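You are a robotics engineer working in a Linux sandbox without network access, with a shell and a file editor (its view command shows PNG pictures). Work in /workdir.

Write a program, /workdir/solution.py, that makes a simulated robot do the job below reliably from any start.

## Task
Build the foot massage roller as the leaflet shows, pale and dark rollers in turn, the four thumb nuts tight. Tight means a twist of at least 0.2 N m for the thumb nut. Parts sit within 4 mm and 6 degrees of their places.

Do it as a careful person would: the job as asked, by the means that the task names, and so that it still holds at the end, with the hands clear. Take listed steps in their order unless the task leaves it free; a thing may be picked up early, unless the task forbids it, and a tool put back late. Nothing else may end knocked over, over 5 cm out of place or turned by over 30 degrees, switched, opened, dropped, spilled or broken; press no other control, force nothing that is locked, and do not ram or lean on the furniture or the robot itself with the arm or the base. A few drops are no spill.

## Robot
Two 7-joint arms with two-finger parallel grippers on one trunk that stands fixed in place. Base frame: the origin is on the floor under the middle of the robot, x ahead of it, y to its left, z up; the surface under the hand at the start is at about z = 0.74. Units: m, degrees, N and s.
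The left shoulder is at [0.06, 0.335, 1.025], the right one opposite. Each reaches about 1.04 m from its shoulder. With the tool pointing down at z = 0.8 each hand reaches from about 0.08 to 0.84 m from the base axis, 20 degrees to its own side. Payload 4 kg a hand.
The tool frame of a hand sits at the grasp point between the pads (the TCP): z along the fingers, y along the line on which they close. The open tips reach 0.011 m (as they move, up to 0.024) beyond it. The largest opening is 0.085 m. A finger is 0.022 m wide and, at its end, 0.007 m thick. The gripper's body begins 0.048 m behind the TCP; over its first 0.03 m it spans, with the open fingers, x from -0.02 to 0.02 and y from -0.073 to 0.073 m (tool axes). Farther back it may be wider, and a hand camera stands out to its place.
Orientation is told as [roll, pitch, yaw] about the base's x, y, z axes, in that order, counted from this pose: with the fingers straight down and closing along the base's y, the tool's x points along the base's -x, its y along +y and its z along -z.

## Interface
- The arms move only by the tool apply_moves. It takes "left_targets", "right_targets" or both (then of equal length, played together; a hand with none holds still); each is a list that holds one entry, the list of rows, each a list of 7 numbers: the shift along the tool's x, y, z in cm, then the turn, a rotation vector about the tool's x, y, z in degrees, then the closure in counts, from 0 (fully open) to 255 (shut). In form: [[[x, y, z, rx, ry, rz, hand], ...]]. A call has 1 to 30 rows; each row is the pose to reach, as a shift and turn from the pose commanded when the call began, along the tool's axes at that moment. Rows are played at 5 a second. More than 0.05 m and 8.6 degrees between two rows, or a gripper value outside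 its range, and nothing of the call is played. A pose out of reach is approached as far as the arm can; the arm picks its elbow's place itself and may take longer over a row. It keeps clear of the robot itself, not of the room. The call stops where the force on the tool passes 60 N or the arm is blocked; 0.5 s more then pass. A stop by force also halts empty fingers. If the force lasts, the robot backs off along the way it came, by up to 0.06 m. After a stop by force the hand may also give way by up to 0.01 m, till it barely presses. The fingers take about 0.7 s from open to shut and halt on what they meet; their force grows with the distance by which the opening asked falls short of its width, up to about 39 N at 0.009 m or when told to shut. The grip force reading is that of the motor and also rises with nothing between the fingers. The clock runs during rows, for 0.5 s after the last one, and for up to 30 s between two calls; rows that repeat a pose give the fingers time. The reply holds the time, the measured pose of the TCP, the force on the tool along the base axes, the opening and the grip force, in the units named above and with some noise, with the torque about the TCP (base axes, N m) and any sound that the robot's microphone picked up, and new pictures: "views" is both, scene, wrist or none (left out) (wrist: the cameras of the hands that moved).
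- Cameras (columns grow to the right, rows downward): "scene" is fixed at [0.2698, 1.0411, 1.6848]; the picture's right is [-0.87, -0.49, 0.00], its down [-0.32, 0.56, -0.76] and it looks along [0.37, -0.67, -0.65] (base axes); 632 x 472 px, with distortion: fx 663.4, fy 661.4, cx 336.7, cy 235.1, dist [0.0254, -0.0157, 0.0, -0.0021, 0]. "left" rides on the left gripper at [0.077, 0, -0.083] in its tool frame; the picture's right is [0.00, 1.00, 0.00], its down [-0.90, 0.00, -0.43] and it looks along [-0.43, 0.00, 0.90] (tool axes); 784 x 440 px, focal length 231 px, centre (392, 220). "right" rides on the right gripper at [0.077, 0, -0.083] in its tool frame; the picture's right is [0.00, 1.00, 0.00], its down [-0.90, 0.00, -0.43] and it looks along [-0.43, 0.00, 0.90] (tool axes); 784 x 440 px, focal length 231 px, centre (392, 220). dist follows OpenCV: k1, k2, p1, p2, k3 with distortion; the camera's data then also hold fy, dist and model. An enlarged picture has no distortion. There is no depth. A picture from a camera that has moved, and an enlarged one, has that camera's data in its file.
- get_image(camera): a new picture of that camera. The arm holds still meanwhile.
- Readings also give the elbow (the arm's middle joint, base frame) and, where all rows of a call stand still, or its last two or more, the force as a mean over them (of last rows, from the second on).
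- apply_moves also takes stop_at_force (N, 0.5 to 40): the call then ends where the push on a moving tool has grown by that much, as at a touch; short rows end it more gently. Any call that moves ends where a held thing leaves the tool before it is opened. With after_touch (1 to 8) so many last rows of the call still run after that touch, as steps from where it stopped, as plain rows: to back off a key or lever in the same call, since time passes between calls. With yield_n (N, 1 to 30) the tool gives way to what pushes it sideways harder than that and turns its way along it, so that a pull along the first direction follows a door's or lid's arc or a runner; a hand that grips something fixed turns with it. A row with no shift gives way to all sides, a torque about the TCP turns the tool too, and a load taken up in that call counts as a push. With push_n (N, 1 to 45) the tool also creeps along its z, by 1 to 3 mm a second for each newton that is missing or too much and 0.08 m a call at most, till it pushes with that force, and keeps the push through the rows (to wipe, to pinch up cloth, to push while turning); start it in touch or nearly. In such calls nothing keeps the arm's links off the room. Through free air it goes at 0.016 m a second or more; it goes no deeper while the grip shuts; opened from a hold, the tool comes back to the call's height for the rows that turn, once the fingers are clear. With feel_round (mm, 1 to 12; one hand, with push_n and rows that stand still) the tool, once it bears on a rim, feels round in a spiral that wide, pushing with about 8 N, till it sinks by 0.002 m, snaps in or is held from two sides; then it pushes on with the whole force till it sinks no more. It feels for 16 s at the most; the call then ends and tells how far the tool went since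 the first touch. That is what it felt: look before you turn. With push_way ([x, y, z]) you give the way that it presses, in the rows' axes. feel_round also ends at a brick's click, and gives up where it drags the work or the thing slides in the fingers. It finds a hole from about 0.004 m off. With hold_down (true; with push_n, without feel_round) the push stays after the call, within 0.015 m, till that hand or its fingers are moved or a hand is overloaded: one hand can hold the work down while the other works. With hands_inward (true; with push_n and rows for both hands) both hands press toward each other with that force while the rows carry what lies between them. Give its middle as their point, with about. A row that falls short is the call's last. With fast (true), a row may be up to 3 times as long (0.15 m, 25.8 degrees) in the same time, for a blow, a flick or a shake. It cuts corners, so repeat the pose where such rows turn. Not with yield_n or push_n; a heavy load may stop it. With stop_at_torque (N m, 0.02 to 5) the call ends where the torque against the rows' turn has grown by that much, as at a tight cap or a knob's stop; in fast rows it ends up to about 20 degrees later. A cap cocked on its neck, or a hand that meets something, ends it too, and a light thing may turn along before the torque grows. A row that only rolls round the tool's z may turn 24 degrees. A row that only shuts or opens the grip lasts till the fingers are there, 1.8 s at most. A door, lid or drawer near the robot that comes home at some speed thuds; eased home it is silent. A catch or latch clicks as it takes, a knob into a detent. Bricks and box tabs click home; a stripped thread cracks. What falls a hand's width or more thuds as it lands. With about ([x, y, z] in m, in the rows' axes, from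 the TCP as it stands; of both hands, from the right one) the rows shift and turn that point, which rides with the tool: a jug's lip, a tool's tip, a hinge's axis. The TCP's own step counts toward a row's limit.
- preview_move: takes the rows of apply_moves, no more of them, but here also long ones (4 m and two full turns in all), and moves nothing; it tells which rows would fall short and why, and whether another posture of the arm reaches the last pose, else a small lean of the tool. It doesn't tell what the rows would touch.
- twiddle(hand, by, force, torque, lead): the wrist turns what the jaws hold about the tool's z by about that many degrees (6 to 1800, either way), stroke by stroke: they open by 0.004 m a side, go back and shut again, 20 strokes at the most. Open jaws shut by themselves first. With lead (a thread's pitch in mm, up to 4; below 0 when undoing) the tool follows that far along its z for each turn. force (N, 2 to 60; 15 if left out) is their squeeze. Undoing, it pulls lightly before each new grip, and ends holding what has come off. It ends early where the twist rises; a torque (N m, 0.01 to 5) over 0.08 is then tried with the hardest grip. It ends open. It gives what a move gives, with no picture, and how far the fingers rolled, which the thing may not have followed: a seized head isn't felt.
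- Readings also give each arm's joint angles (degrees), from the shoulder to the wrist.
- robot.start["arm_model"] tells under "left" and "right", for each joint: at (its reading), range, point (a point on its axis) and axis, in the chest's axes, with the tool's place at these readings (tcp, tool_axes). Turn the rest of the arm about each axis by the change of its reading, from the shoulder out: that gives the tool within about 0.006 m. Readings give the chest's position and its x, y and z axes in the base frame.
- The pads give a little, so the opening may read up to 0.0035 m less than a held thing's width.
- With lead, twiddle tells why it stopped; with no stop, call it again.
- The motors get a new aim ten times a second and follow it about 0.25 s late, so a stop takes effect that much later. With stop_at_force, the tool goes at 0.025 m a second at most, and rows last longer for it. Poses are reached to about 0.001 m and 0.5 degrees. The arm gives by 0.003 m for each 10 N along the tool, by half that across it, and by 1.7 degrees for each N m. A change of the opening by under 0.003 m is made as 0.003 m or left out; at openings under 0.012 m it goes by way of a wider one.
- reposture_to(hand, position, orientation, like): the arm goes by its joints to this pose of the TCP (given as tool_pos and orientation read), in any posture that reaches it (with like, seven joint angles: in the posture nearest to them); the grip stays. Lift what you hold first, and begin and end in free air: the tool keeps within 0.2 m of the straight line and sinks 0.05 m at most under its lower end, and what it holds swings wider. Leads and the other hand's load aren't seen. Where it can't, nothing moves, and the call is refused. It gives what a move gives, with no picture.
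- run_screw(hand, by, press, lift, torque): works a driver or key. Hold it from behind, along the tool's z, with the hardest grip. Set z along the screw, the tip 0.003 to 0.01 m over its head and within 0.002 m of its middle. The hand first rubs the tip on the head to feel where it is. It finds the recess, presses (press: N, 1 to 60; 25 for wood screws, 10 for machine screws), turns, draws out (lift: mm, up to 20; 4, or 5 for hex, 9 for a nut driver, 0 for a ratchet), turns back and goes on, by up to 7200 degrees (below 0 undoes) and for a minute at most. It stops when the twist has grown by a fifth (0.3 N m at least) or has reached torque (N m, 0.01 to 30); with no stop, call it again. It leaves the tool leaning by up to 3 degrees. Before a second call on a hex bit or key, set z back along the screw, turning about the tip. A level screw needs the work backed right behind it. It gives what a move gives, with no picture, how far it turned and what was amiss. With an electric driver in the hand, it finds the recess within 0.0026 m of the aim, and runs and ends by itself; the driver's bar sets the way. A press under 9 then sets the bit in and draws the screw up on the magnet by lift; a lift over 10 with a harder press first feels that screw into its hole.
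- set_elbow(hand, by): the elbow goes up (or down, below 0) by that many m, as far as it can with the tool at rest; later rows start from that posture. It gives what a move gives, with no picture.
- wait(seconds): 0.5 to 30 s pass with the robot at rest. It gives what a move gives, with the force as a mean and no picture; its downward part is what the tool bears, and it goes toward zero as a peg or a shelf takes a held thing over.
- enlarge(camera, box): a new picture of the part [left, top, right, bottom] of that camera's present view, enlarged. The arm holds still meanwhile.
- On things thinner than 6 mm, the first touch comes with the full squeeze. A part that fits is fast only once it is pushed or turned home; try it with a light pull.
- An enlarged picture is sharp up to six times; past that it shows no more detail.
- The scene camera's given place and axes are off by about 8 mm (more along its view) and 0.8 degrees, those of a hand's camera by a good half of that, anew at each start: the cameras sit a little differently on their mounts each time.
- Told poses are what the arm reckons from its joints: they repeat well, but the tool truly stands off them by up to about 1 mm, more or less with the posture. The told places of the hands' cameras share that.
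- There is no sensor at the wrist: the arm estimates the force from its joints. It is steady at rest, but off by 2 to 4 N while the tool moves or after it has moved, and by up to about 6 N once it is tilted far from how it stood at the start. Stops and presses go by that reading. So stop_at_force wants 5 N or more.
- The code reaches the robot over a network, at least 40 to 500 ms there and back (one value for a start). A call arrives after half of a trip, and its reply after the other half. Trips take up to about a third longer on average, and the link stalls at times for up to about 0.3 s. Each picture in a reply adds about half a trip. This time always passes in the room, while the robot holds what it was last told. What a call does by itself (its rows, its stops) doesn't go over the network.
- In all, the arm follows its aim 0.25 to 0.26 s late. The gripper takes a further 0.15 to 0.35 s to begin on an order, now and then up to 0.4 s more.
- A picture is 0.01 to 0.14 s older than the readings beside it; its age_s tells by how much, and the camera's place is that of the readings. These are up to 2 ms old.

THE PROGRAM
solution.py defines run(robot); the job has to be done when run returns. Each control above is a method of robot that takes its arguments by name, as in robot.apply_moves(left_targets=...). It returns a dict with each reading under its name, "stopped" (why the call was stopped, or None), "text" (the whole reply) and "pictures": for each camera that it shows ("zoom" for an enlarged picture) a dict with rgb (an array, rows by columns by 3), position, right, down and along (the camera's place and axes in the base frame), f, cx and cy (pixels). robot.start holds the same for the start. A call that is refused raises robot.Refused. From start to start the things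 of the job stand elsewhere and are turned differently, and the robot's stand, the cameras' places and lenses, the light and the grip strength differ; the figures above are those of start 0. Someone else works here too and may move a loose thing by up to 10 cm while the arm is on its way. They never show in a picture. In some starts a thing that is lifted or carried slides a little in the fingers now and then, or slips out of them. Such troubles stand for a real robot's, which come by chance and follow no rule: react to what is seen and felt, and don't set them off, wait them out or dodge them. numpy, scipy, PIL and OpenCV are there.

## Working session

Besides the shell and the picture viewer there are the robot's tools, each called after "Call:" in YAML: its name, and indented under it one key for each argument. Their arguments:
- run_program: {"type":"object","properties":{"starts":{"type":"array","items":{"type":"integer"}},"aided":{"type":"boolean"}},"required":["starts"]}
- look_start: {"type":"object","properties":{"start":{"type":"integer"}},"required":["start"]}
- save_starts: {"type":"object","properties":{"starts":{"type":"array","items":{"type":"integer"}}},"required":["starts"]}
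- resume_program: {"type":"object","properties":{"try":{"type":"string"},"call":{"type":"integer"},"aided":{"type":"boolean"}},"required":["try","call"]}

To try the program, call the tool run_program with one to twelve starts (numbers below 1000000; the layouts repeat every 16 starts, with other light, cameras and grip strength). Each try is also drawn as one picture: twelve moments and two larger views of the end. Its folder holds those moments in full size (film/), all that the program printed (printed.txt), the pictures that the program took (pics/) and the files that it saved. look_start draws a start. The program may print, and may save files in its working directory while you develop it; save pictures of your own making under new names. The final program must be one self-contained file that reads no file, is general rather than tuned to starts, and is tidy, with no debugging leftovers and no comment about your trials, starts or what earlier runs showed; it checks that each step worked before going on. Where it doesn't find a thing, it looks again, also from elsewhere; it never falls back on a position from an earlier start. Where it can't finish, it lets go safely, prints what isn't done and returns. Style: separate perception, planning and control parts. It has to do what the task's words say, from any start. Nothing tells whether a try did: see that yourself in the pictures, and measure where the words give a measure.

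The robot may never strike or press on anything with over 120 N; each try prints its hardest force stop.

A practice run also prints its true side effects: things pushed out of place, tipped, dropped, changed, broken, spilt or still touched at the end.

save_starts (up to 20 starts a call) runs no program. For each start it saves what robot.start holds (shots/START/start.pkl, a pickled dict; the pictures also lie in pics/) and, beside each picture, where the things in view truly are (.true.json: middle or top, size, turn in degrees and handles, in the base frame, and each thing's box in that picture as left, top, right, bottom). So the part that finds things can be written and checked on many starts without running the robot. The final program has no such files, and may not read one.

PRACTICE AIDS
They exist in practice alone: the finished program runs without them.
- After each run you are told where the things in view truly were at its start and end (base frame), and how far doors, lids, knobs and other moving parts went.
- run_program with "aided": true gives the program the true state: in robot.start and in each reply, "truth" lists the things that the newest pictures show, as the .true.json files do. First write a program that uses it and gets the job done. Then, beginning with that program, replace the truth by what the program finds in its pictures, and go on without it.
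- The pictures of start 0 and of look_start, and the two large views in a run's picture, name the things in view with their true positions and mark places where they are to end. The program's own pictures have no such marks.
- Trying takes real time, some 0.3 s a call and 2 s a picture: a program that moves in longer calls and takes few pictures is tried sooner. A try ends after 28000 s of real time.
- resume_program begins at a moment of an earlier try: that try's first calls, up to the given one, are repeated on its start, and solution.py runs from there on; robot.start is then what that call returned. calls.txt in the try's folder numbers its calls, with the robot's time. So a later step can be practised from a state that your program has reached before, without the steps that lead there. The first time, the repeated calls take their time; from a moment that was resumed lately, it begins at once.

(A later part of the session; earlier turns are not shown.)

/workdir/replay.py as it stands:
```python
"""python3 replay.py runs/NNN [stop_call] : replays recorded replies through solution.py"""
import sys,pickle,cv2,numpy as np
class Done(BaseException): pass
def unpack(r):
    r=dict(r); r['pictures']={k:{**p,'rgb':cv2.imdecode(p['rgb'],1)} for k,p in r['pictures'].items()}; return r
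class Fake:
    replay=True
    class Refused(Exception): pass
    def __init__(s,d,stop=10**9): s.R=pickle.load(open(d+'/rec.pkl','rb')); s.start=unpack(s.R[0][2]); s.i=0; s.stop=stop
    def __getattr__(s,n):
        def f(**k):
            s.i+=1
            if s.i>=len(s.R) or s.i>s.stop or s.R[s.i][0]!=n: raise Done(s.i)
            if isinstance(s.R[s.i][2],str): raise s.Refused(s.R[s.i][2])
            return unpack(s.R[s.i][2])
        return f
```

Call:
run_program:
  starts: [178,179,180,181,182,183,184,185,186,187,188,189]
  aided: true

```text
start 178: the program ran to its end; ended at 776 s after 256 calls; force stops 0; side effects: none; picture: runs/025_start178/film.png
truly, at the start (base frame, m): roller base middle [0.801, 0.067, 0.775], turned -93.0 degrees; notched bar middle [0.716, 0.252, 0.755], turned 3.0 degrees; top rail middle [0.783, 0.382, 0.746], turned -1.0 degrees; notched bar middle [0.709, 0.316, 0.755], turned -7.0 degrees; top rail middle [0.745, 0.483, 0.746], turned -1.0 degrees; ribbed roller middle [0.752, -0.16, 0.762], turned -89.0 degrees; studded roller middle [0.755, -0.31, 0.762], turned -89.0 degrees; ribbed roller middle [0.753, -0.21, 0.762], turned -89.0 degrees; studded roller middle [0.755, -0.36, 0.762], turned -89.0 degrees; ribbed roller middle [0.754, -0.26, 0.762], turned -89.0 degrees; thumb nut middle [0.668, 0.07, 0.747], turned -172.0 degrees; thumb nut middle [0.676, -0.025, 0.747], turned 175.0 degrees; thumb nut middle [0.616, 0.017, 0.747], turned 154.0 degrees; thumb nut middle [0.612, -0.054, 0.747], turned -148.0 degrees; roller rest middle [0.754, -0.26, 0.746], turned -89.0 degrees
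truly, at the end (base frame, m): roller base middle [0.65, 0.05, 0.775], turned -90.0 degrees; notched bar middle [0.711, 0.05, 0.773], turned -90.0 degrees; top rail middle [0.783, 0.382, 0.746], turned -1.0 degrees; notched bar middle [0.689, 0.277, 0.751], turned -21.0 degrees; top rail middle [0.745, 0.483, 0.746], turned -1.0 degrees; ribbed roller middle [0.752, -0.16, 0.762], turned -89.0 degrees; studded roller middle [0.755, -0.31, 0.762], turned -89.0 degrees; ribbed roller middle [0.753, -0.21, 0.762], turned -89.0 degrees; studded roller middle [0.755, -0.36, 0.762], turned -89.0 degrees; ribbed roller middle [0.754, -0.26, 0.762], turned -89.0 degrees; thumb nut middle [0.54, 0.081, 0.747], turned -142.0 degrees; thumb nut middle [0.67, -0.13, 0.747], turned -171.0 degrees; thumb nut middle [0.54, 0.02, 0.747], turned 124.0 degrees; thumb nut middle [0.541, -0.05, 0.747], turned -178.0 degrees; roller rest middle [0.754, -0.26, 0.746], turned -89.0 degrees
near bar: the bar part slipped out
near bar: no bar part is at hand
near bar: no bar part is at hand
near bar: no bar part is at hand
near bar: no bar part is at hand
Not done: near bar, pale roller in notch 1, pale roller in notch 3, pale roller in notch 5, dark roller in notch 2, dark roller in notch 4, far rail, near rail, far left nut, near left nut, far right nut, near right nut.
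clock 776 calls 256 cpu 234

start 179: the program ran to its end; ended at 1623 s after 619 calls; force stops 0; side effects: none; picture: runs/025_start179/film.png
truly, at the start (base frame, m): roller base middle [0.759, 0.071, 0.775], turned -97.0 degrees; notched bar middle [0.704, 0.268, 0.755], turned 4.0 degrees; top rail middle [0.738, 0.372, 0.746], turned 2.0 degrees; notched bar middle [0.73, 0.315, 0.755], turned 0.0 degrees; top rail middle [0.678, 0.437, 0.746], turned 8.0 degrees; ribbed roller middle [0.694, -0.156, 0.762], turned -88.0 degrees; studded roller middle [0.699, -0.305, 0.762], turned -88.0 degrees; ribbed roller middle [0.696, -0.205, 0.762], turned -88.0 degrees; studded roller middle [0.7, -0.355, 0.762], turned -88.0 degrees; ribbed roller middle [0.697, -0.255, 0.762], turned -88.0 degrees; thumb nut middle [0.565, 0.129, 0.747], turned 149.0 degrees; thumb nut middle [0.617, 0.139, 0.747], turned -159.0 degrees; thumb nut middle [0.604, 0.03, 0.747], turned 157.0 degrees; thumb nut middle [0.61, -0.029, 0.747], turned -168.0 degrees; roller rest middle [0.697, -0.255, 0.746], turned -88.0 degrees
truly, at the end (base frame, m): roller base middle [0.649, 0.048, 0.775], turned -91.0 degrees; notched bar middle [0.709, 0.048, 0.773], turned -91.0 degrees; top rail middle [0.709, 0.047, 0.794], turned -91.0 degrees; notched bar middle [0.589, 0.049, 0.773], turned -90.0 degrees; top rail middle [0.59, 0.048, 0.794], turned -91.0 degrees; ribbed roller middle [0.65, 0.149, 0.782], turned -91.0 degrees; studded roller middle [0.65, 0.099, 0.782], turned -91.0 degrees; ribbed roller middle [0.649, 0.049, 0.782], turned -91.0 degrees; studded roller middle [0.649, -0.001, 0.782], turned -91.0 degrees; ribbed roller middle [0.648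, -0.051, 0.782], turned -91.0 degrees; thumb nut middle [0.59, 0.177, 0.807], turned 55.0 degrees; thumb nut middle [0.71, 0.175, 0.807], turned 122.0 degrees; thumb nut middle [0.588, -0.079, 0.807], turned -179.0 degrees; thumb nut middle [0.708, -0.081, 0.807], turned -141.0 degrees; roller rest middle [0.697, -0.255, 0.746], turned -88.0 degrees
The foot massage roller is built.
clock 1623 calls 619 cpu 41

start 180: the program ran to its end; ended at 1819 s after 631 calls; force stops 0; side effects: none; picture: runs/025_start180/film.png
truly, at the start (base frame, m): roller base middle [0.761, 0.057, 0.775], turned -95.0 degrees; notched bar middle [0.68, 0.267, 0.755], turned 3.0 degrees; top rail middle [0.756, 0.387, 0.746], turned 1.0 degrees; notched bar middle [0.72, 0.318, 0.755], turned 2.0 degrees; top rail middle [0.75, 0.447, 0.746], turned 2.0 degrees; ribbed roller middle [0.665, -0.183, 0.762], turned -83.0 degrees; studded roller middle [0.684, -0.331, 0.762], turned -83.0 degrees; ribbed roller middle [0.671, -0.232, 0.762], turned -83.0 degrees; studded roller middle [0.69, -0.381, 0.762], turned -83.0 degrees; ribbed roller middle [0.677, -0.282, 0.762], turned -83.0 degrees; thumb nut middle [0.569, 0.061, 0.747], turned 171.0 degrees; thumb nut middle [0.631, 0.131, 0.747], turned -171.0 degrees; thumb nut middle [0.624, 0.017, 0.747], turned -176.0 degrees; thumb nut middle [0.628, -0.091, 0.747], turned 162.0 degrees; roller rest middle [0.677, -0.282, 0.746], turned -83.0 degrees
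truly, at the end (base frame, m): roller base middle [0.66, 0.03, 0.775], turned -90.0 degrees; notched bar middle [0.72, 0.03, 0.773], turned -90.0 degrees; top rail middle [0.719, 0.029, 0.794], turned -90.0 degrees; notched bar middle [0.6, 0.03, 0.773], turned -90.0 degrees; top rail middle [0.6, 0.029, 0.794], turned -90.0 degrees; ribbed roller middle [0.661, 0.13, 0.782], turned -90.0 degrees; studded roller middle [0.66, 0.08, 0.782], turned -91.0 degrees; ribbed roller middle [0.66, 0.031, 0.782], turned -90.0 degrees; studded roller middle [0.66, -0.019, 0.782], turned -90.0 degrees; ribbed roller middle [0.659, -0.07, 0.782], turned -90.0 degrees; thumb nut middle [0.601, 0.158, 0.807], turned 80.0 degrees; thumb nut middle [0.721, 0.157, 0.807], turned 100.0 degrees; thumb nut middle [0.599, -0.098, 0.807], turned -148.0 degrees; thumb nut middle [0.719, -0.099, 0.807], turned 161.0 degrees; roller rest middle [0.677, -0.282, 0.746], turned -83.0 degrees
The foot massage roller is built.
clock 1819 calls 631 cpu 41

start 181: the program ran to its end; ended at 1804 s after 624 calls; force stops 0; side effects: none; picture: runs/025_start181/film.png
truly, at the start (base frame, m): roller base middle [0.795, 0.071, 0.775], turned -102.0 degrees; notched bar middle [0.75, 0.263, 0.755], turned 1.0 degrees; top rail middle [0.77, 0.366, 0.746], turned 2.0 degrees; notched bar middle [0.703, 0.305, 0.755], turned 0.0 degrees; top rail middle [0.736, 0.453, 0.746], turned 11.0 degrees; ribbed roller middle [0.708, -0.159, 0.762], turned -75.0 degrees; studded roller middle [0.746, -0.304, 0.762], turned -75.0 degrees; ribbed roller middle [0.721, -0.208, 0.762], turned -75.0 degrees; studded roller middle [0.759, -0.353, 0.762], turned -75.0 degrees;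 ribbed roller middle [0.733, -0.256, 0.762], turned -75.0 degrees; thumb nut middle [0.626, 0.203, 0.747], turned 156.0 degrees; thumb nut middle [0.643, 0.134, 0.747], turned -163.0 degrees; thumb nut middle [0.608, 0.019, 0.747], turned -163.0 degrees; thumb nut middle [0.563, 0.077, 0.747], turned 164.0 degrees; roller rest middle [0.733, -0.256, 0.746], turned -75.0 degrees
truly, at the end (base frame, m): roller base middle [0.645, 0.049, 0.775], turned -91.0 degrees; notched bar middle [0.706, 0.048, 0.773], turned -91.0 degrees; top rail middle [0.705, 0.047, 0.794], turned -91.0 degrees; notched bar middle [0.586, 0.05, 0.773], turned -91.0 degrees; top rail middle [0.585, 0.05, 0.794], turned -91.0 degrees; ribbed roller middle [0.648, 0.149, 0.782], turned -91.0 degrees; studded roller middle [0.647, 0.099, 0.782], turned -91.0 degrees; ribbed roller middle [0.646, 0.049, 0.782], turned -91.0 degrees; studded roller middle [0.645, -0.001, 0.782], turned -91.0 degrees; ribbed roller middle [0.644, -0.051, 0.782], turned -91.0 degrees; thumb nut middle [0.708, 0.176, 0.807], turned 100.0 degrees; thumb nut middle [0.588, 0.178, 0.807], turned 108.0 degrees; thumb nut middle [0.703, -0.08, 0.807], turned -133.0 degrees; thumb nut middle [0.583, -0.078, 0.807], turned -104.0 degrees; roller rest middle [0.733, -0.256, 0.746], turned -75.0 degrees
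far bar: the nut lies otherwise than it seemed
The foot massage roller is built.
clock 1804 calls 624 cpu 43

start 182: the program ran to its end; ended at 1817 s after 623 calls; force stops 0; side effects: none; picture: runs/025_start182/film.png
truly, at the start (base frame, m): roller base middle [0.795, 0.033, 0.775], turned -97.0 degrees; notched bar middle [0.67, 0.23, 0.755], turned 3.0 degrees; top rail middle [0.734, 0.345, 0.746], turned -5.0 degrees; notched bar middle [0.776, 0.282, 0.755], turned -1.0 degrees; top rail middle [0.814, 0.413, 0.746], turned -2.0 degrees; ribbed roller middle [0.64, -0.202, 0.762], turned -68.0 degrees; studded roller middle [0.695, -0.341, 0.762], turned -68.0 degrees; ribbed roller middle [0.658, -0.248, 0.762], turned -68.0 degrees; studded roller middle [0.714, -0.388, 0.762], turned -68.0 degrees; ribbed roller middle [0.677, -0.295, 0.762], turned -68.0 degrees; thumb nut middle [0.646, 0.141, 0.747], turned 177.0 degrees; thumb nut middle [0.586, 0.125, 0.747], turned -168.0 degrees; thumb nut middle [0.665, 0.013, 0.747], turned -169.0 degrees; thumb nut middle [0.591, -0.002, 0.747], turned 143.0 degrees; roller rest middle [0.677, -0.295, 0.746], turned -68.0 degrees
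truly, at the end (base frame, m): roller base middle [0.659, 0.03, 0.775], turned -91.0 degrees; notched bar middle [0.719, 0.03, 0.773], turned -91.0 degrees; top rail middle [0.72, 0.029, 0.794], turned -91.0 degrees; notched bar middle [0.599, 0.032, 0.773], turned -91.0 degrees; top rail middle [0.599, 0.031, 0.794], turned -91.0 degrees; ribbed roller middle [0.66, 0.131, 0.782], turned -92.0 degrees; studded roller middle [0.661, 0.081, 0.782], turned -90.0 degrees; ribbed roller middle [0.658, 0.031, 0.782], turned -91.0 degrees; studded roller middle [0.659, -0.019, 0.782], turned -91.0 degrees; ribbed roller middle [0.657, -0.069, 0.782], turned -91.0 degrees; thumb nut middle [0.6, 0.159, 0.807], turned 92.0 degrees; thumb nut middle [0.72, 0.158, 0.807], turned 109.0 degrees; thumb nut middle [0.718, -0.098, 0.807], turned -137.0 degrees; thumb nut middle [0.598, -0.097, 0.807], turned 176.0 degrees; roller rest middle [0.677, -0.295, 0.746], turned -68.0 degrees
The foot massage roller is built.
clock 1817 calls 623 cpu 41

start 183: the program ran to its end; ended at 1731 s after 645 calls; force stops 0; side effects: none; picture: runs/025_start183/film.png
truly, at the start (base frame, m): roller base middle [0.797, 0.047, 0.775], turned -110.0 degrees; notched bar middle [0.756, 0.253, 0.755], turned -5.0 degrees; top rail middle [0.741, 0.394, 0.746], turned 1.0 degrees; notched bar middle [0.715, 0.317, 0.755], turned 0.0 degrees; top rail middle [0.81, 0.465, 0.746], turned -3.0 degrees; ribbed roller middle [0.737, -0.185, 0.762], turned -98.0 degrees; studded roller middle [0.715, -0.333, 0.762], turned -98.0 degrees; ribbed roller middle [0.73, -0.234, 0.762], turned -98.0 degrees; studded roller middle [0.708, -0.383, 0.762], turned -98.0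 degrees; ribbed roller middle [0.722, -0.284, 0.762], turned -98.0 degrees; thumb nut middle [0.606, 0.134, 0.747], turned -168.0 degrees; thumb nut middle [0.566, 0.057, 0.747], turned -175.0 degrees; thumb nut middle [0.62, 0.084, 0.747], turned -157.0 degrees; thumb nut middle [0.63, -0.066, 0.747], turned 179.0 degrees; roller rest middle [0.722, -0.284, 0.746], turned -98.0 degrees
truly, at the end (base frame, m): roller base middle [0.658, 0.029, 0.775], turned -91.0 degrees; notched bar middle [0.718, 0.027, 0.773], turned -91.0 degrees; top rail middle [0.719, 0.027, 0.794], turned -91.0 degrees; notched bar middle [0.598, 0.029, 0.773], turned -91.0 degrees; top rail middle [0.598, 0.029, 0.794], turned -91.0 degrees; ribbed roller middle [0.659, 0.128, 0.782], turned -91.0 degrees; studded roller middle [0.659, 0.078, 0.782], turned -91.0 degrees; ribbed roller middle [0.657, 0.028, 0.782], turned -90.0 degrees; studded roller middle [0.658, -0.022, 0.782], turned -90.0 degrees; ribbed roller middle [0.656, -0.072, 0.782], turned -90.0 degrees; thumb nut middle [0.72, 0.156, 0.807], turned 106.0 degrees; thumb nut middle [0.6, 0.157, 0.807], turned 97.0 degrees; thumb nut middle [0.596, -0.099, 0.807], turned -104.0 degrees; thumb nut middle [0.716, -0.1, 0.807], turned -150.0 degrees; roller rest middle [0.722, -0.284, 0.746], turned -98.0 degrees
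far bar: the bar part is not where it was
far rail: the rail part slipped out
The foot massage roller is built.
clock 1731 calls 645 cpu 44

start 184: the program ran to its end; ended at 1725 s after 612 calls; force stops 0; side effects: none; picture: runs/025_start184/film.png
truly, at the start (base frame, m): roller base middle [0.783, 0.033, 0.775], turned -90.0 degrees; notched bar middle [0.686, 0.224, 0.755], turned -4.0 degrees; top rail middle [0.713, 0.368, 0.746], turned 1.0 degrees; notched bar middle [0.708, 0.312, 0.755], turned -2.0 degrees; top rail middle [0.671, 0.461, 0.746], turned -17.0 degrees; ribbed roller middle [0.758, -0.177, 0.762], turned -83.0 degrees; studded roller middle [0.775, -0.326, 0.762], turned -83.0 degrees; ribbed roller middle [0.764, -0.227, 0.762], turned -83.0 degrees; studded roller middle [0.781, -0.376, 0.762], turned -83.0 degrees; ribbed roller middle [0.77, -0.277, 0.762], turned -83.0 degrees; thumb nut middle [0.599, 0.162, 0.747], turned 171.0 degrees; thumb nut middle [0.599, 0.07, 0.747], turned 147.0 degrees; thumb nut middle [0.625, -0.092, 0.747], turned 172.0 degrees; thumb nut middle [0.584, -0.037, 0.747], turned -161.0 degrees; roller rest middle [0.77, -0.277, 0.746], turned -83.0 degrees
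truly, at the end (base frame, m): roller base middle [0.659, 0.029, 0.775], turned -89.0 degrees; notched bar middle [0.72, 0.03, 0.773], turned -89.0 degrees; top rail middle [0.72, 0.029, 0.794], turned -89.0 degrees; notched bar middle [0.599, 0.028, 0.773], turned -89.0 degrees; top rail middle [0.599, 0.028, 0.794], turned -89.0 degrees; ribbed roller middle [0.657, 0.129, 0.782], turned -90.0 degrees; studded roller middle [0.66, 0.079, 0.782], turned -90.0 degrees; ribbed roller middle [0.658, 0.029, 0.782], turned -89.0 degrees; studded roller middle [0.661, -0.021, 0.782], turned -90.0 degrees; ribbed roller middle [0.66, -0.071, 0.782], turned -89.0 degrees; thumb nut middle [0.718, 0.158, 0.807], turned 107.0 degrees; thumb nut middle [0.598, 0.156, 0.807], turned 67.0 degrees; thumb nut middle [0.721, -0.098, 0.807], turned 150.0 degrees; thumb nut middle [0.601, -0.1, 0.807], turned -121.0 degrees; roller rest middle [0.77, -0.276, 0.746], turned -83.0 degrees
The foot massage roller is built.
clock 1725 calls 612 cpu 40

start 185: the program ran to its end; ended at 1867 s after 679 calls; force stops 0; side effects: none; picture: runs/025_start185/film.png
truly, at the start (base frame, m): roller base middle [0.747, 0.033, 0.775], turned -85.0 degrees; notched bar middle [0.718, 0.24, 0.755], turned -11.0 degrees; top rail middle [0.8, 0.39, 0.746], turned 1.0 degrees; notched bar middle [0.768, 0.325, 0.755], turned -4.0 degrees; top rail middle [0.776, 0.468, 0.746], turned 3.0 degrees; ribbed roller middle [0.746, -0.186, 0.762], turned -92.0 degrees; studded roller middle [0.742, -0.336, 0.762], turned -92.0 degrees; ribbed roller middle [0.745, -0.236, 0.762], turned -92.0 degrees; studded roller middle [0.74, -0.386, 0.762], turned -92.0 degrees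; ribbed roller middle [0.743, -0.286, 0.762], turned -92.0 degrees; thumb nut middle [0.558, 0.041, 0.747], turned 173.0 degrees; thumb nut middle [0.588, 0.094, 0.747], turned 173.0 degrees; thumb nut middle [0.629, 0.02, 0.747], turned 168.0 degrees; thumb nut middle [0.629, -0.067, 0.747], turned 179.0 degrees; roller rest middle [0.743, -0.286, 0.746], turned -92.0 degrees
truly, at the end (base frame, m): roller base middle [0.66, 0.028, 0.775], turned -91.0 degrees; notched bar middle [0.719, 0.028, 0.773], turned -91.0 degrees; top rail middle [0.72, 0.027, 0.794], turned -91.0 degrees; notched bar middle [0.599, 0.028, 0.773], turned -91.0 degrees; top rail middle [0.6, 0.029, 0.794], turned -91.0 degrees; ribbed roller middle [0.66, 0.128, 0.782], turned -90.0 degrees; studded roller middle [0.661, 0.078, 0.782], turned -90.0 degrees; ribbed roller middle [0.659, 0.028, 0.782], turned -90.0 degrees; studded roller middle [0.659, -0.022, 0.782], turned -90.0 degrees; ribbed roller middle [0.658, -0.072, 0.782], turned -90.0 degrees; thumb nut middle [0.601, 0.157, 0.807], turned 81.0 degrees; thumb nut middle [0.721, 0.156, 0.807], turned 82.0 degrees; thumb nut middle [0.598, -0.099, 0.807], turned -165.0 degrees; thumb nut middle [0.718, -0.1, 0.807], turned -169.0 degrees; roller rest middle [0.743, -0.286, 0.746], turned -92.0 degrees
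far rail: the far rail does not sit in its place
near rail: the near rail does not sit in its place
near rail: the rail part is not where it was
The foot massage roller is built.
clock 1866 calls 679 cpu 49

start 186: the program ran to its end; ended at 1684 s after 635 calls; force stops 0; side effects: none; picture: runs/025_start186/film.png
truly, at the start (base frame, m): roller base middle [0.738, 0.033, 0.775], turned -82.0 degrees; notched bar middle [0.74, 0.247, 0.755], turned -11.0 degrees; top rail middle [0.722, 0.389, 0.746], turned 0.0 degrees; notched bar middle [0.719, 0.324, 0.755], turned 4.0 degrees; top rail middle [0.75, 0.459, 0.746], turned -13.0 degrees; ribbed roller middle [0.781, -0.17, 0.762], turned -93.0 degrees; studded roller middle [0.773, -0.32, 0.762], turned -93.0 degrees; ribbed roller middle [0.778, -0.22, 0.762], turned -93.0 degrees; studded roller middle [0.77, -0.37, 0.762], turned -93.0 degrees; ribbed roller middle [0.775, -0.27, 0.762], turned -93.0 degrees; thumb nut middle [0.575, 0.161, 0.747], turned 169.0 degrees; thumb nut middle [0.597, 0.063, 0.747], turned -175.0 degrees; thumb nut middle [0.6, 0.01, 0.747], turned -179.0 degrees; thumb nut middle [0.549, 0.044, 0.747], turned -175.0 degrees; roller rest middle [0.775, -0.27, 0.746], turned -93.0 degrees
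truly, at the end (base frame, m): roller base middle [0.659, 0.029, 0.775], turned -91.0 degrees; notched bar middle [0.72, 0.028, 0.773], turned -91.0 degrees; top rail middle [0.72, 0.028, 0.794], turned -91.0 degrees; notched bar middle [0.6, 0.029, 0.773], turned -91.0 degrees; top rail middle [0.599, 0.029, 0.794], turned -91.0 degrees; ribbed roller middle [0.66, 0.129, 0.782], turned -91.0 degrees; studded roller middle [0.659, 0.078, 0.782], turned -90.0 degrees; ribbed roller middle [0.659, 0.029, 0.782], turned -90.0 degrees; thumb nut middle [0.721, 0.156, 0.807], turned 99.0 degrees; thumb nut middle [0.601, 0.158, 0.807], turned 101.0 degrees; thumb nut middle [0.598, -0.098, 0.807], turned -112.0 degrees; roller rest middle [0.775, -0.27, 0.746], turned -93.0 degrees
pale roller in notch 5: the pale part slipped out
The foot massage roller is built.
clock 1684 calls 635 cpu 41

start 187: the program ran to its end; ended at 1900 s after 677 calls; force stops 0; side effects: none; picture: runs/025_start187/film.png
truly, at the start (base frame, m): roller base middle [0.78, 0.067, 0.775], turned -84.0 degrees; notched bar middle [0.741, 0.266, 0.755], turned 2.0 degrees; top rail middle [0.742, 0.38, 0.746], turned -2.0 degrees; notched bar middle [0.697, 0.315, 0.755], turned 0.0 degrees; top rail middle [0.805, 0.443, 0.746], turned -7.0 degrees; ribbed roller middle [0.714, -0.157, 0.762], turned -120.0 degrees; studded roller middle [0.64, -0.287, 0.762], turned -120.0 degrees; ribbed roller middle [0.69, -0.2, 0.762], turned -120.0 degrees; studded roller middle [0.616, -0.33, 0.762], turned -120.0 degrees; ribbed roller middle [0.665, -0.243, 0.762], turned -120.0 degrees; thumb nut middle [0.577, 0.164, 0.747], turned -158.0 degrees; thumb nut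 middle [0.607, 0.089, 0.747], turned -155.0 degrees; thumb nut middle [0.662, 0.048, 0.747], turned 176.0 degrees; thumb nut middle [0.579, 0.003, 0.747], turned 169.0 degrees; roller rest middle [0.665, -0.243, 0.746], turned -120.0 degrees
truly, at the end (base frame, m): roller base middle [0.639, 0.07, 0.775], turned -91.0 degrees; notched bar middle [0.699, 0.069, 0.773], turned -91.0 degrees; top rail middle [0.698, 0.068, 0.794], turned -90.0 degrees; notched bar middle [0.579, 0.07, 0.773], turned -91.0 degrees; top rail middle [0.579, 0.07, 0.794], turned -90.0 degrees; ribbed roller middle [0.639, 0.169, 0.782], turned -90.0 degrees; studded roller middle [0.638, 0.119, 0.782], turned -91.0 degrees; ribbed roller middle [0.638, 0.069, 0.782], turned -90.0 degrees; studded roller middle [0.638, 0.019, 0.782], turned -90.0 degrees; ribbed roller middle [0.637, -0.031, 0.782], turned -90.0 degrees; thumb nut middle [0.7, 0.197, 0.807], turned 172.0 degrees; thumb nut middle [0.577, -0.058, 0.807], turned -156.0 degrees; thumb nut middle [0.58, 0.198, 0.807], turned 92.0 degrees; thumb nut middle [0.697, -0.059, 0.807], turned 153.0 degrees; roller rest middle [0.665, -0.243, 0.746], turned -120.0 degrees
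far bar: the bar part slipped out
near rail: the rail part is not where it was
near rail: the rail part slipped out
The foot massage roller is built.
clock 1900 calls 677 cpu 46

start 188: the program ran to its end; ended at 1631 s after 623 calls; force stops 0; side effects: none; picture: runs/025_start188/film.png
truly, at the start (base frame, m): roller base middle [0.758, 0.054, 0.775], turned -85.0 degrees; notched bar middle [0.778, 0.274, 0.755], turned -1.0 degrees; top rail middle [0.836, 0.384, 0.746], turned -3.0 degrees; notched bar middle [0.686, 0.324, 0.755], turned -1.0 degrees; top rail middle [0.715, 0.483, 0.746], turned -14.0 degrees; ribbed roller middle [0.717, -0.216, 0.762], turned -115.0 degrees; studded roller middle [0.653, -0.352, 0.762], turned -115.0 degrees; ribbed roller middle [0.696, -0.262, 0.762], turned -115.0 degrees; studded roller middle [0.632, -0.397, 0.762], turned -115.0 degrees; ribbed roller middle [0.674, -0.307, 0.762], turned -115.0 degrees; thumb nut middle [0.592, 0.13, 0.747], turned -162.0 degrees; thumb nut middle [0.569, 0.043, 0.747], turned -175.0 degrees; thumb nut middle [0.632, 0.018, 0.747], turned 174.0 degrees; thumb nut middle [0.572, -0.032, 0.747], turned 155.0 degrees; roller rest middle [0.674, -0.307, 0.746], turned -115.0 degrees
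truly, at the end (base frame, m): roller base middle [0.659, 0.029, 0.775], turned -90.0 degrees; notched bar middle [0.719, 0.028, 0.773], turned -90.0 degrees; top rail middle [0.72, 0.028, 0.794], turned -90.0 degrees; notched bar middle [0.6, 0.03, 0.773], turned -91.0 degrees; top rail middle [0.599, 0.029, 0.794], turned -90.0 degrees; ribbed roller middle [0.66, 0.128, 0.782], turned -91.0 degrees; studded roller middle [0.66, 0.079, 0.782], turned -91.0 degrees; ribbed roller middle [0.658, 0.029, 0.782], turned -90.0 degrees; studded roller middle [0.658, -0.02, 0.782], turned -90.0 degrees; ribbed roller middle [0.658, -0.072, 0.782], turned -90.0 degrees; thumb nut middle [0.72, 0.157, 0.807], turned 107.0 degrees; thumb nut middle [0.6, 0.158, 0.807], turned 95.0 degrees; thumb nut middle [0.718, -0.099, 0.807], turned -174.0 degrees; thumb nut middle [0.598, -0.098, 0.807], turned -170.0 degrees; roller rest middle [0.674, -0.307, 0.746], turned -115.0 degrees
The foot massage roller is built.
clock 1631 calls 623 cpu 40

start 189: the program ran to its end; ended at 1655 s after 595 calls; force stops 0; side effects: none; picture: runs/025_start189/film.png
truly, at the start (base frame, m): roller base middle [0.76, 0.051, 0.775], turned -97.0 degrees; notched bar middle [0.725, 0.246, 0.755], turned 1.0 degrees; top rail middle [0.698, 0.383, 0.746], turned 0.0 degrees; notched bar middle [0.794, 0.325, 0.755], turned 2.0 degrees; top rail middle [0.67, 0.473, 0.746], turned 5.0 degrees; ribbed roller middle [0.687, -0.177, 0.762], turned -69.0 degrees; studded roller middle [0.739, -0.317, 0.762], turned -69.0 degrees; ribbed roller middle [0.704, -0.223, 0.762], turned -69.0 degrees; studded roller middle [0.757, -0.364, 0.762], turned -69.0 degrees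; ribbed roller middle [0.722, -0.27, 0.762], turned -69.0 degrees; thumb nut middle [0.547, 0.097, 0.747], turned 152.0 degrees; thumb nut middle [0.607, 0.083, 0.747], turned -154.0 degrees; thumb nut middle [0.609, 0.031, 0.747], turned 169.0 degrees; thumb nut middle [0.616, -0.067, 0.747], turned 167.0 degrees; roller rest middle [0.722, -0.27, 0.746], turned -69.0 degrees
truly, at the end (base frame, m): roller base middle [0.658, 0.031, 0.775], turned -90.0 degrees; notched bar middle [0.718, 0.031, 0.773], turned -90.0 degrees; top rail middle [0.719, 0.031, 0.794], turned -90.0 degrees; top rail middle [0.598, 0.032, 0.794], turned -90.0 degrees; ribbed roller middle [0.66, 0.132, 0.782], turned -90.0 degrees; studded roller middle [0.659, 0.082, 0.782], turned -90.0 degrees; ribbed roller middle [0.658, 0.032, 0.782], turned -91.0 degrees; studded roller middle [0.659, -0.018, 0.782], turned -91.0 degrees; ribbed roller middle [0.658, -0.068, 0.782], turned -90.0 degrees; thumb nut middle [0.719, 0.159, 0.807], turned 30.0 degrees; thumb nut middle [0.599, 0.159, 0.807], turned 99.0 degrees; thumb nut middle [0.717, -0.097, 0.807], turned -166.0 degrees; roller rest middle [0.722, -0.271, 0.746], turned -69.0 degrees
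The foot massage roller is built.
clock 1655 calls 595 cpu 39
```

```bash
cd /workdir && cat tmp/crop.py tmp/show.py tmp/keepall.py; grep -n -A14 "recover the bar part slipped" runs/025_start178/log.txt | cut -c1-200; echo; grep -B12 -A12 "recover the far rail does not" runs/025_start185/log.txt | cut -c1-200
```

```text
"""crop.py run side x0 y0 x1 y1 k calls..."""
import sys; sys.path.insert(0,'/workdir')
from replay import *
R=[r for r in pickle.load(open('/workdir/'+sys.argv[1]+'/rec.pkl','rb')) if not isinstance(r[2],str)]; side=sys.argv[2]; x0,y0,x1,y1=map(int,sys.argv[3:7]); k=float(sys.argv[7])
ims=[cv2.resize(unpack(R[int(n)][2])['pictures'][side]['rgb'][y0:y1,x0:x1],None,fx=k,fy=k,interpolation=cv2.INTER_CUBIC)[...,::-1] for n in sys.argv[8:]]
per=max(1,1600//ims[0].shape[1])
if len(ims)>per:
    while len(ims)%per: ims.append(ims[0]*0)
cv2.imwrite('/workdir/tmp/a.png',np.vstack([np.hstack(ims[i:i+per]) for i in range(0,len(ims),per)]))
"""show.py run:call[:kind] ... : draws stored tracks (refitted with the present code); --crop for a zoom on the part"""
from ds import *
ims=[]
for a in sys.argv[1:]:
    if a[0]=='-': continue
    run,n,*kind=a.split(':'); run=glob.glob(f'/workdir/runs/*{run}')[-1]
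    for k in tracks(run,lambda k:k.n==int(n) and (not kind or k.kind==kind[0])):
        q=replace(k.was); fit([q],k.views,k.others,k.doubt,k.search); print(a,k.who,k.kind,f'sup {support(q,k.views,k.others):.2f}',k.kind!='base' and looks_right(q,k.views,k.others),(q.centre-k.true['centre'])*1000,q.tilt)
        for v in k.views:
            if '--crop' in sys.argv:
                u=np.clip(v.project(q.centre).astype(int),[65,65],[719,375])*2; ims.append(draw(v,[q],k.others,2)[u[1]-130:u[1]+130,u[0]-130:u[0]+130])
                if k.kind=='nut': print('   tones',np.median(v.tones(v.colours(v.project(q.to_world(ring(UP)[0]*.007+.007*UP))[None])[0]),1),v.colours(v.project(q.to_world(ring(UP,4)[0]*.007+.007*UP))[None])[0].round().tolist(),v.camera.table.round())
            else: ims.append(draw(v,[q],k.others,1))
per=1600//ims[0].shape[1]
while len(ims)%per and len(ims)>per: ims.append(ims[0]*0)
cv2.imwrite('/workdir/tmp/a.png',np.vstack([np.hstack(ims[i:i+per]) for i in range(0,len(ims),per)]))
"""keepall.py run... : replays with the run's own code and stores every track() (pictures by call number)"""
import sys; sys.path.insert(0,'/workdir')
from replay import *
for run in sys.argv[1:]:
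    G={'__name__':'sol'}; exec(open('/workdir/'+run+'/solution.py').read(),G); keep=[]; t0=G['_track']; pics={}
    def tr(part,views,others,doubt,search):
        was=G['replace'](part); ok=t0(part,views,others,doubt,search); f=sys._getframe(2); who=f.f_code.co_name
        if who=='confirm': who=f.f_back.f_code.co_name
        if who!='discover':
            vs=[]
            for v in views:
                if not hasattr(v,'key'): v.key=len(pics); pics[v.key]=dict(png=cv2.imencode('.png',(v.rgb*100).astype(np.uint16))[1] if 0 else None,n=v.n,side=v.side,told_eye=v.told_eye,told_axes=v.told_axes,gripper=v.gripper,focal=v.focal,middle=v.middle,camera=dict(vars(v.camera)))
                vs.append(v.key)
            keep.append(dict(n=G['NOW']['n'],who=who,ok=ok,was=dict(vars(was)),now=dict(vars(part)),views=vs,others=[dict(vars(o)) for o in others if o is not part],doubt=doubt,search=search,truth=G['NOW']['truth']))
        return ok
    G['_track']=tr; v0=G['Arm'].view
    def view(self):
        v=v0(self); v.n=G['NOW']['n']; v.side=self.name; return v
    G['Arm'].view=view
    G['run'](Fake('/workdir/'+run))
    pickle.dump((keep,pics),open('/workdir/'+run+'/tracks.pkl','wb'))
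103:#118 t270 recover the bar part slipped out
104-#123 t278   find_base base ok [649.5  50.2 750. ] tilt 0.0 sup 0.97 moved [ 0.4 -0.2 -0. ] px 0.4 err[-0.5  0.2  0. ] dyaw 0.4 truetilt 0
105-#123 t278 survey
106-#132 t303   find_base base ok [649.3  50.1 750. ] tilt 0.0 sup 0.95 moved [ 0.1 -0.3 -0. ] px 0.3 err[-0.7  0.1  0. ] dyaw 0.4 truetilt 0
107-#132 t303   review rail ok [781.4 382.6 746. ] tilt 0.0 sup 0.90 moved [-0.2  0.   0. ] px 0.2 err[-1.6  0.6  0. ] dyaw 0.3 truetilt 0
108-#132 t303   review rail ok [743.7 483.4 746. ] tilt 0.0 sup 0.99 moved [-0.3  0.   0. ] px 0.2 err[-1.3  0.4  0. ] dyaw -0.2 truetilt 0
109-#132 t303   review pale ok [ 753.3 -259.6  762. ] tilt 0.0 sup 0.84 moved [ 0.1 -0.   0. ] px 0.2 err[-0.7  0.4  0. ] dyaw -0.2 truetilt 0
110-#132 t303   review pale ok [ 752.7 -210.   762. ] tilt 0.0 sup 0.86 moved [ 0.  -0.4  0. ] px 0.2 err[-0.3  0.   0. ] dyaw 0.1 truetilt 0
111-#132 t303   review pale ok [ 751.9 -159.3  762. ] tilt 0.0 sup 0.84 moved [-0.1 -0.2  0. ] px 0.1 err[-0.1  0.7  0. ] dyaw -0.6 truetilt 0
112-#132 t303   review dark ok [ 755.3 -361.1  762. ] tilt 0.0 sup 0.81 moved [ 0.1 -0.2  0. ] px 0.3 err[ 0.3 -1.1  0. ] dyaw 0.6 truetilt 0
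113-#132 t303   review dark ok [ 754.5 -309.8  762. ] tilt 0.0 sup 0.76 moved [ 0.1 -0.5  0. ] px 0.5 err[-0.5  0.2  0. ] dyaw -0.8 truetilt 0
114-#132 t303   review nut ok [540.6 -50.  747. ] tilt 0.0 sup 0.98 moved [ 0.  0. -0.] px 0.0 err[-0.4 -0.  -0. ] dyaw 0.0 truetilt 0
115-#132 t303   review nut ok [540.1  19.9 747. ] tilt 0.0 sup 1.00 moved [ 0. -0. -0.] px 0.0 err[ 0.1 -0.1 -0. ] dyaw 0.0 truetilt 0
116-#132 t303   review nut ok [539.2  80.4 747. ] tilt 0.0 sup 0.95 moved [ 0.  0. -0.] px 0.0 err[-0.8 -0.6 -0. ] dyaw 0.0 truetilt 0
117-#132 t303   review nut ok [ 670.3 -130.3  747. ] tilt 0.0 sup 0.95 moved [ 0. -0. -0.] px 0.0 err[ 0.3 -0.3 -0. ] dyaw 0.0 truetilt 0

#226 t492   pick rail ok [797.6 389.5 746. ] tilt 0.0 sup 1.00 moved [ 0.2 -0.  -0. ] px 0.7 err[-2.4 -0.5 -0. ] dyaw 0.3 truetilt 0
#228 t497   check_load rail ok [719.   28.8 834.4] tilt 0.7 sup 0.84 moved [ 0.7 -0.1  0.4] px 0.2 err[-1.   0.8  0.4] dyaw -0.1 truetilt 0
#229 t499   check_load rail ok [720.5  27.9 822.1] tilt 0.7 sup 0.93 moved [ 0.7 -0.2  0.5] px 0.5 err[-0.5  0.9  1.1] dyaw -0.1 truetilt 0
#232 t502    settle [-0.4  0.9  0.8] 0.13
#233 t504     apply_m {'stop_at_force': 9} z 0.825 F [0.1, 1.4, -0.1] gap 0.022 stopped in row 8 (left hand): the force on the tool changed 
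#234 t505     apply_m {'stop_at_force': 9} z 0.825 F [0.2, -0.1, 0.2] gap 0.022 stopped in row 3 (left hand): the force on the tool changed 
#235 t512     apply_m {'push_n': 6} z 0.8251 F [-4.4, 4.3, 6.1] gap 0.022 
#236 t519     apply_m {'push_n': 6} z 0.8251 F [-3.8, 4.0, 5.3] gap 0.022 
#237 t525     apply_m {'push_n': 6} z 0.8251 F [-4.2, 4.3, 4.9] gap 0.022 
#238 t532     apply_m {'push_n': 6} z 0.8251 F [-1.2, 3.2, 4.3] gap 0.022 
#243 t540   inspect base ok [659.6  28.3 750. ] tilt 0.0 sup 0.68 moved [ 0.5 -0.5  0. ] px 0.6 err[-0.4 -0.7  0. ] dyaw -0.1 truetilt 0
#243 t540   seated rail ok [719.6  26.2 801.2] tilt 1.3 sup 0.75 moved [ 2.  -0.   7.2] px 8.5 err[-1.4 -1.8 -0.8] dyaw -0.2 truetilt 0
#243 t540 recover the far rail does not sit in its place
#247 t549   find_base base ok [659.3  28.9 750. ] tilt 0.0 sup 0.75 moved [-0.6 -0.3 -0. ] px 0.6 err[-0.7 -0.1  0. ] dyaw -0.1 truetilt 0
#247 t549   review rail ok [719.9  27.4 801.2] tilt 0.2 sup 0.86 moved [ 1.2 -0.3  7.2] px 5.6 err[-1.1 -0.6 -0.8] dyaw -0.1 truetilt 0
#247 t549 fill far rail
#250 t556   inspect base ok [660.   28.6 750. ] tilt 0.0 sup 0.79 moved [ 0.3  0.7 -0. ] px 0.5 err[ 0.  -0.4  0. ] dyaw -0.3 truetilt 0
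#250 t556 pick rail[719.9  27.4 801.2] -90 Grasp(side=1, yaw=np.float64(89.8939963382902), pitch=25.0, shift=0.0, spare=0.014)
#251 t558   pick rail ok [720.8  28.3 801.2] tilt 0.2 sup 0.77 moved [-0.9  0.9  0. ] px 1.5 err[-0.2  0.3 -0.8] dyaw -0.2 truetilt 0
#252 t560   pick rail ok [720.3  28.  801.2] tilt 0.2 sup 0.89 moved [ 0.3 -0.5  0. ] px 0.6 err[-0.7 -0.  -0.8] dyaw -0.1 truetilt 0
#253 t561     apply_m {'stop_at_force': 12} z 0.8239 F [-0.2, -1.0, -0.1] gap 0.0367 
#253 t561   pick rail ok [720.2  27.4 801.2] tilt 0.2 sup 0.93 moved [ 0.6 -0.1  0. ] px 1.1 err[-0.8 -0.6 -0.8] dyaw -0.2 truetilt 0
#254 t562    settle [0.  0.1 0.2] 0.11
#255 t564   pick rail FAIL [720.3  27.4 801.2] tilt 0.2 sup 0.20 moved [-0.  0.  0.] px 0.2 err[-0.7 -0.6 -0.8] dyaw -0.2 truetilt 1
#257 t566   check_load rail ok [720.4  28.3 837.6] tilt 1.6 sup 0.82 moved [-0.1 -0.1  1.8] px 1.3 err[-0.6  0.3  0.6] dyaw -0.2 truetilt 1
```

```bash
cd /workdir && grep -B8 -A8 "recover the near rail does not" runs/025_start185/log.txt | cut -c1-200; echo ....; grep -B5 -A12 "recover the rail part is not" runs/025_start185/log.txt | cut -c1-200; echo ....;  grep -B6 -A8 "recover the nut lies" runs/025_start181/log.txt | cut -c1-200; for r in runs/025*; do echo ${r: -3} $(grep wring $r/log.txt | awk '{printf "%s", substr($4,1,1)}') $(grep wring $r/log.txt | awk '{print $NF}' | sort -n | sed -n '1p;$p'); done
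```

```text
#280 t607     apply_m {'stop_at_force': 9} z 0.8256 F [-1.4, 0.6, 0.3] gap 0.022 stopped in row 8 (left hand): the force on the tool changed 
#281 t608     apply_m {'stop_at_force': 9} z 0.8256 F [-0.7, 0.7, 0.1] gap 0.022 stopped in row 3 (left hand): the force on the tool changed 
#282 t615     apply_m {'push_n': 6} z 0.8256 F [-1.3, 0.6, 5.1] gap 0.022 
#283 t621     apply_m {'push_n': 6} z 0.8256 F [0.2, 1.9, 4.4] gap 0.022 
#284 t628     apply_m {'push_n': 6} z 0.8255 F [-0.6, 2.5, 6.0] gap 0.022 
#285 t635     apply_m {'push_n': 6} z 0.8255 F [0.8, 2.6, 5.1] gap 0.022 
#290 t643   inspect base ok [658.8  28.3 750. ] tilt 0.0 sup 1.00 moved [0.  0.1 0. ] px 0.2 err[-1.2  0.3  0. ] dyaw -0.0 truetilt 0
#290 t643   seated rail ok [598.4  26.7 801.8] tilt 0.2 sup 0.92 moved [ 1.6 -0.4  7.8] px 13.3 err[-0.6 -0.3 -0.2] dyaw -0.2 truetilt 0
#290 t643 recover the near rail does not sit in its place
#294 t652   find_base base ok [658.8  28.6 750. ] tilt 0.0 sup 1.00 moved [-0.3 -0.  -0. ] px 0.2 err[-1.2  0.6  0. ] dyaw 0.0 truetilt 0
#294 t652   review nut ok [551.   39.7 747. ] tilt 0.0 sup 0.95 moved [ 0. -0. -0.] px 0.0 err[-0.   0.7 -0. ] dyaw 0.0 truetilt 0
#294 t652   review nut ok [550.6  99.3 747. ] tilt 0.0 sup 1.00 moved [ 0. -0. -0.] px 0.0 err[-0.4  0.3 -0. ] dyaw 0.0 truetilt 0
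#294 t652   review nut ok [551.3 -19.7 747. ] tilt 0.0 sup 0.98 moved [ 0. -0. -0.] px 0.0 err[-0.7  0.3 -0. ] dyaw 0.0 truetilt 0
#294 t652   review nut ok [550.2 -78.8 747. ] tilt 0.0 sup 0.98 moved [ 0.  0. -0.] px 0.0 err[-0.8  1.2 -0. ] dyaw 0.0 truetilt 0
#294 t652   review rail ok [597.9  27.  800.9] tilt 0.1 sup 0.85 moved [ 1.5 -0.8  6.9] px 5.5 err[-1.1 -0.  -1.1] dyaw -0.1 truetilt 0
#294 t652 fill near rail
#297 t661   inspect base ok [658.7  28.1 750. ] tilt 0.0 sup 1.00 moved [ 0.5 -0.1  0. ] px 0.5 err[-1.3  0.1  0. ] dyaw -0.0 truetilt 0
....
#297 t661 pick rail[597.9  27.  800.9] -90 Grasp(side=1, yaw=np.float64(89.86787088101667), pitch=25.0, shift=0.0, spare=0.014)
#298 t662   pick rail ok [597.7  26.9 800.9] tilt 0.1 sup 0.94 moved [ 0.1 -0.1  0. ] px 0.1 err[-1.3 -0.1 -1.1] dyaw -0.0 truetilt 0
#299 t664   pick rail ok [598.6  26.8 800.9] tilt 0.1 sup 0.94 moved [0.1 0.8 0. ] px 1.0 err[-0.4 -0.2 -1.1] dyaw -0.2 truetilt 0
#300 t666     apply_m {'stop_at_force': 12} z 0.8227 F [-1.4, -0.3, 0.4] gap 0.0367 
#300 t666   pick rail FAIL [598.5  26.9 800.9] tilt 0.1 sup 0.20 moved [-0.1 -0.1  0. ] px 0.5 err[-0.5 -0.1 -1.1] dyaw -0.2 truetilt 0
#300 t666 recover the rail part is not where it was
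#305 t675   find_base base ok [658.6  28.5 750. ] tilt 0.0 sup 1.00 moved [-0.4 -0.1 -0. ] px 0.4 err[-1.4  0.5  0. ] dyaw -0.1 truetilt 0
#305 t675   review nut ok [550.9  39.7 747. ] tilt 0.0 sup 0.97 moved [-0. -0. -0.] px 0.0 err[-0.1  0.7 -0. ] dyaw 0.0 truetilt 0
#305 t675   review nut ok [550.5  99.2 747. ] tilt 0.0 sup 1.00 moved [-0. -0. -0.] px 0.0 err[-0.5  0.2 -0. ] dyaw 0.0 truetilt 0
#305 t675   review nut ok [551.1 -19.7 747. ] tilt 0.0 sup 0.98 moved [ 0. -0. -0.] px 0.0 err[-0.9  0.3 -0. ] dyaw 0.0 truetilt 0
#305 t675   review nut ok [550.2 -78.9 747. ] tilt 0.0 sup 0.97 moved [-0.  0. -0.] px 0.0 err[-0.8  1.1 -0. ] dyaw 0.0 truetilt 0
#305 t675   review rail ok [597.7  26.7 800.9] tilt 0.2 sup 0.87 moved [ 0.  -0.9  0. ] px 0.8 err[-1.3 -0.3 -1.1] dyaw -0.1 truetilt 0
#305 t675 fill near rail
#308 t685   inspect base ok [658.8  28.1 750. ] tilt 0.0 sup 1.00 moved [0.4 0.2 0. ] px 0.4 err[-1.2  0.1  0. ] dyaw -0.1 truetilt 0
#308 t685 pick rail[597.7  26.7 800.9] -90 Grasp(side=1, yaw=np.float64(89.85998253594506), pitch=25.0, shift=0.0, spare=0.014)
#309 t686   pick rail ok [598.1  26.7 800.9] tilt 0.2 sup 0.93 moved [0.  0.4 0. ] px 0.8 err[-0.9 -0.3 -1.1] dyaw -0.1 truetilt 0
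#310 t688   pick rail ok [598.3  26.7 800.9] tilt 0.2 sup 0.92 moved [0.  0.2 0. ] px 0.1 err[-0.7 -0.3 -1.1] dyaw -0.2 truetilt 0
#311 t690     apply_m {'stop_at_force': 12} z 0.8234 F [-0.4, 0.1, 0.4] gap 0.0367 
....
#28 t76    posture 0 -> 2 [609.   19.4 747. ] -0 err[1.  0.4 0. ] dyaw 0.0 truetilt 0
#28 t76   discover nut ok [609.6  19.  747.6] tilt 1.0 sup 0.57 moved [ 0.7 -0.4  0.6] px 0.6 err[ 1.6 -0.   0.6] dyaw 0.0 truetilt 0
#28 t76   discover nut ok [608.9  19.4 747. ] tilt 0.0 sup 0.55 moved [-0.7  0.4  0. ] px 0.6 err[0.9 0.4 0. ] dyaw 0.0 truetilt 0
#28 t76 pick nut[562.9  78.4 747. ] 0 Grasp(side=1, yaw=np.float64(120.0), pitch=-15.0, shift=0.0, spare=0.014)
#29 t101   pick nut ok [562.1  80.2 747. ] tilt 0.0 sup 0.46 moved [-0.8  1.8  0. ] px 2.1 err[-0.9  3.2  0. ] dyaw 0.0 truetilt 0
#29 t101    posture 2 -> 0 [563.   78.5 747. ] 0 err[0.  1.5 0. ] dyaw 0.0 truetilt 0
#29 t101 recover the nut lies otherwise than it seemed
#33 t110   review nut ok [563.   78.3 747. ] tilt 0.0 sup 1.00 moved [-0. -0. -0.] px 0.0 err[-0.   1.3 -0. ] dyaw 0.0 truetilt 0
#33 t110   review nut ok [642.9 134.3 747. ] tilt 0.0 sup 0.97 moved [-0. -0. -0.] px 0.0 err[-0.1  0.3 -0. ] dyaw 0.0 truetilt 0
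#33 t110    posture 2 -> 0 [608.1  19.9 747. ] 0 err[ 0.1  0.9 -0. ] dyaw 0.0 truetilt 0
#33 t110   review nut ok [608.1  19.9 747. ] tilt 0.0 sup 0.97 moved [-0. -0. -0.] px 0.0 err[ 0.1  0.9 -0. ] dyaw 0.0 truetilt 0
#33 t110 pick nut[563.   78.3 747. ] 0 Grasp(side=1, yaw=np.float64(120.0), pitch=0.0, shift=0.0, spare=0.014)
#34 t115   pick nut ok [562.9  78.  747. ] tilt 0.0 sup 1.00 moved [-0.1 -0.3  0. ] px 0.3 err[-0.1  1.  -0. ] dyaw 0.0 truetilt 0
#35 t118   pick nut ok [562.9  78.6 747. ] tilt 0.0 sup 0.98 moved [0.  0.6 0. ] px 0.9 err[-0.1  1.6 -0. ] dyaw 0.0 truetilt 0
#36 t120     apply_m {'stop_at_force': 12} z 0.7671 F [-0.8, 0.6, 2.5] gap 0.0401 
178
179 FFTTFFTTFFTTFFTT 44.1 44.8
180 FFTTFFTTFFTTFFTT 41.0 41.6
181 FFTTFFTTFFTTFFTT 36.1 36.5
182 FFTTFFTTFFTTFFTT 34.9 35.5
183 FFTTFFTTFFTTFFTT 40.2 40.6
184 FFTTFFTTFFTTFFTT 21.1 21.5
185 FFTTFFTTFFTTFFTT 40.0 40.7
186 FFTTFFTTFFTTFFTT 32.1 32.6
187 FFTTFFTTFFTTFFTT 36.1 36.5
188 FFTTFFTTFFTTFFTT 42.9 43.7
189 FFTTFFTTFFTTFFTT 43.1 43.6
```

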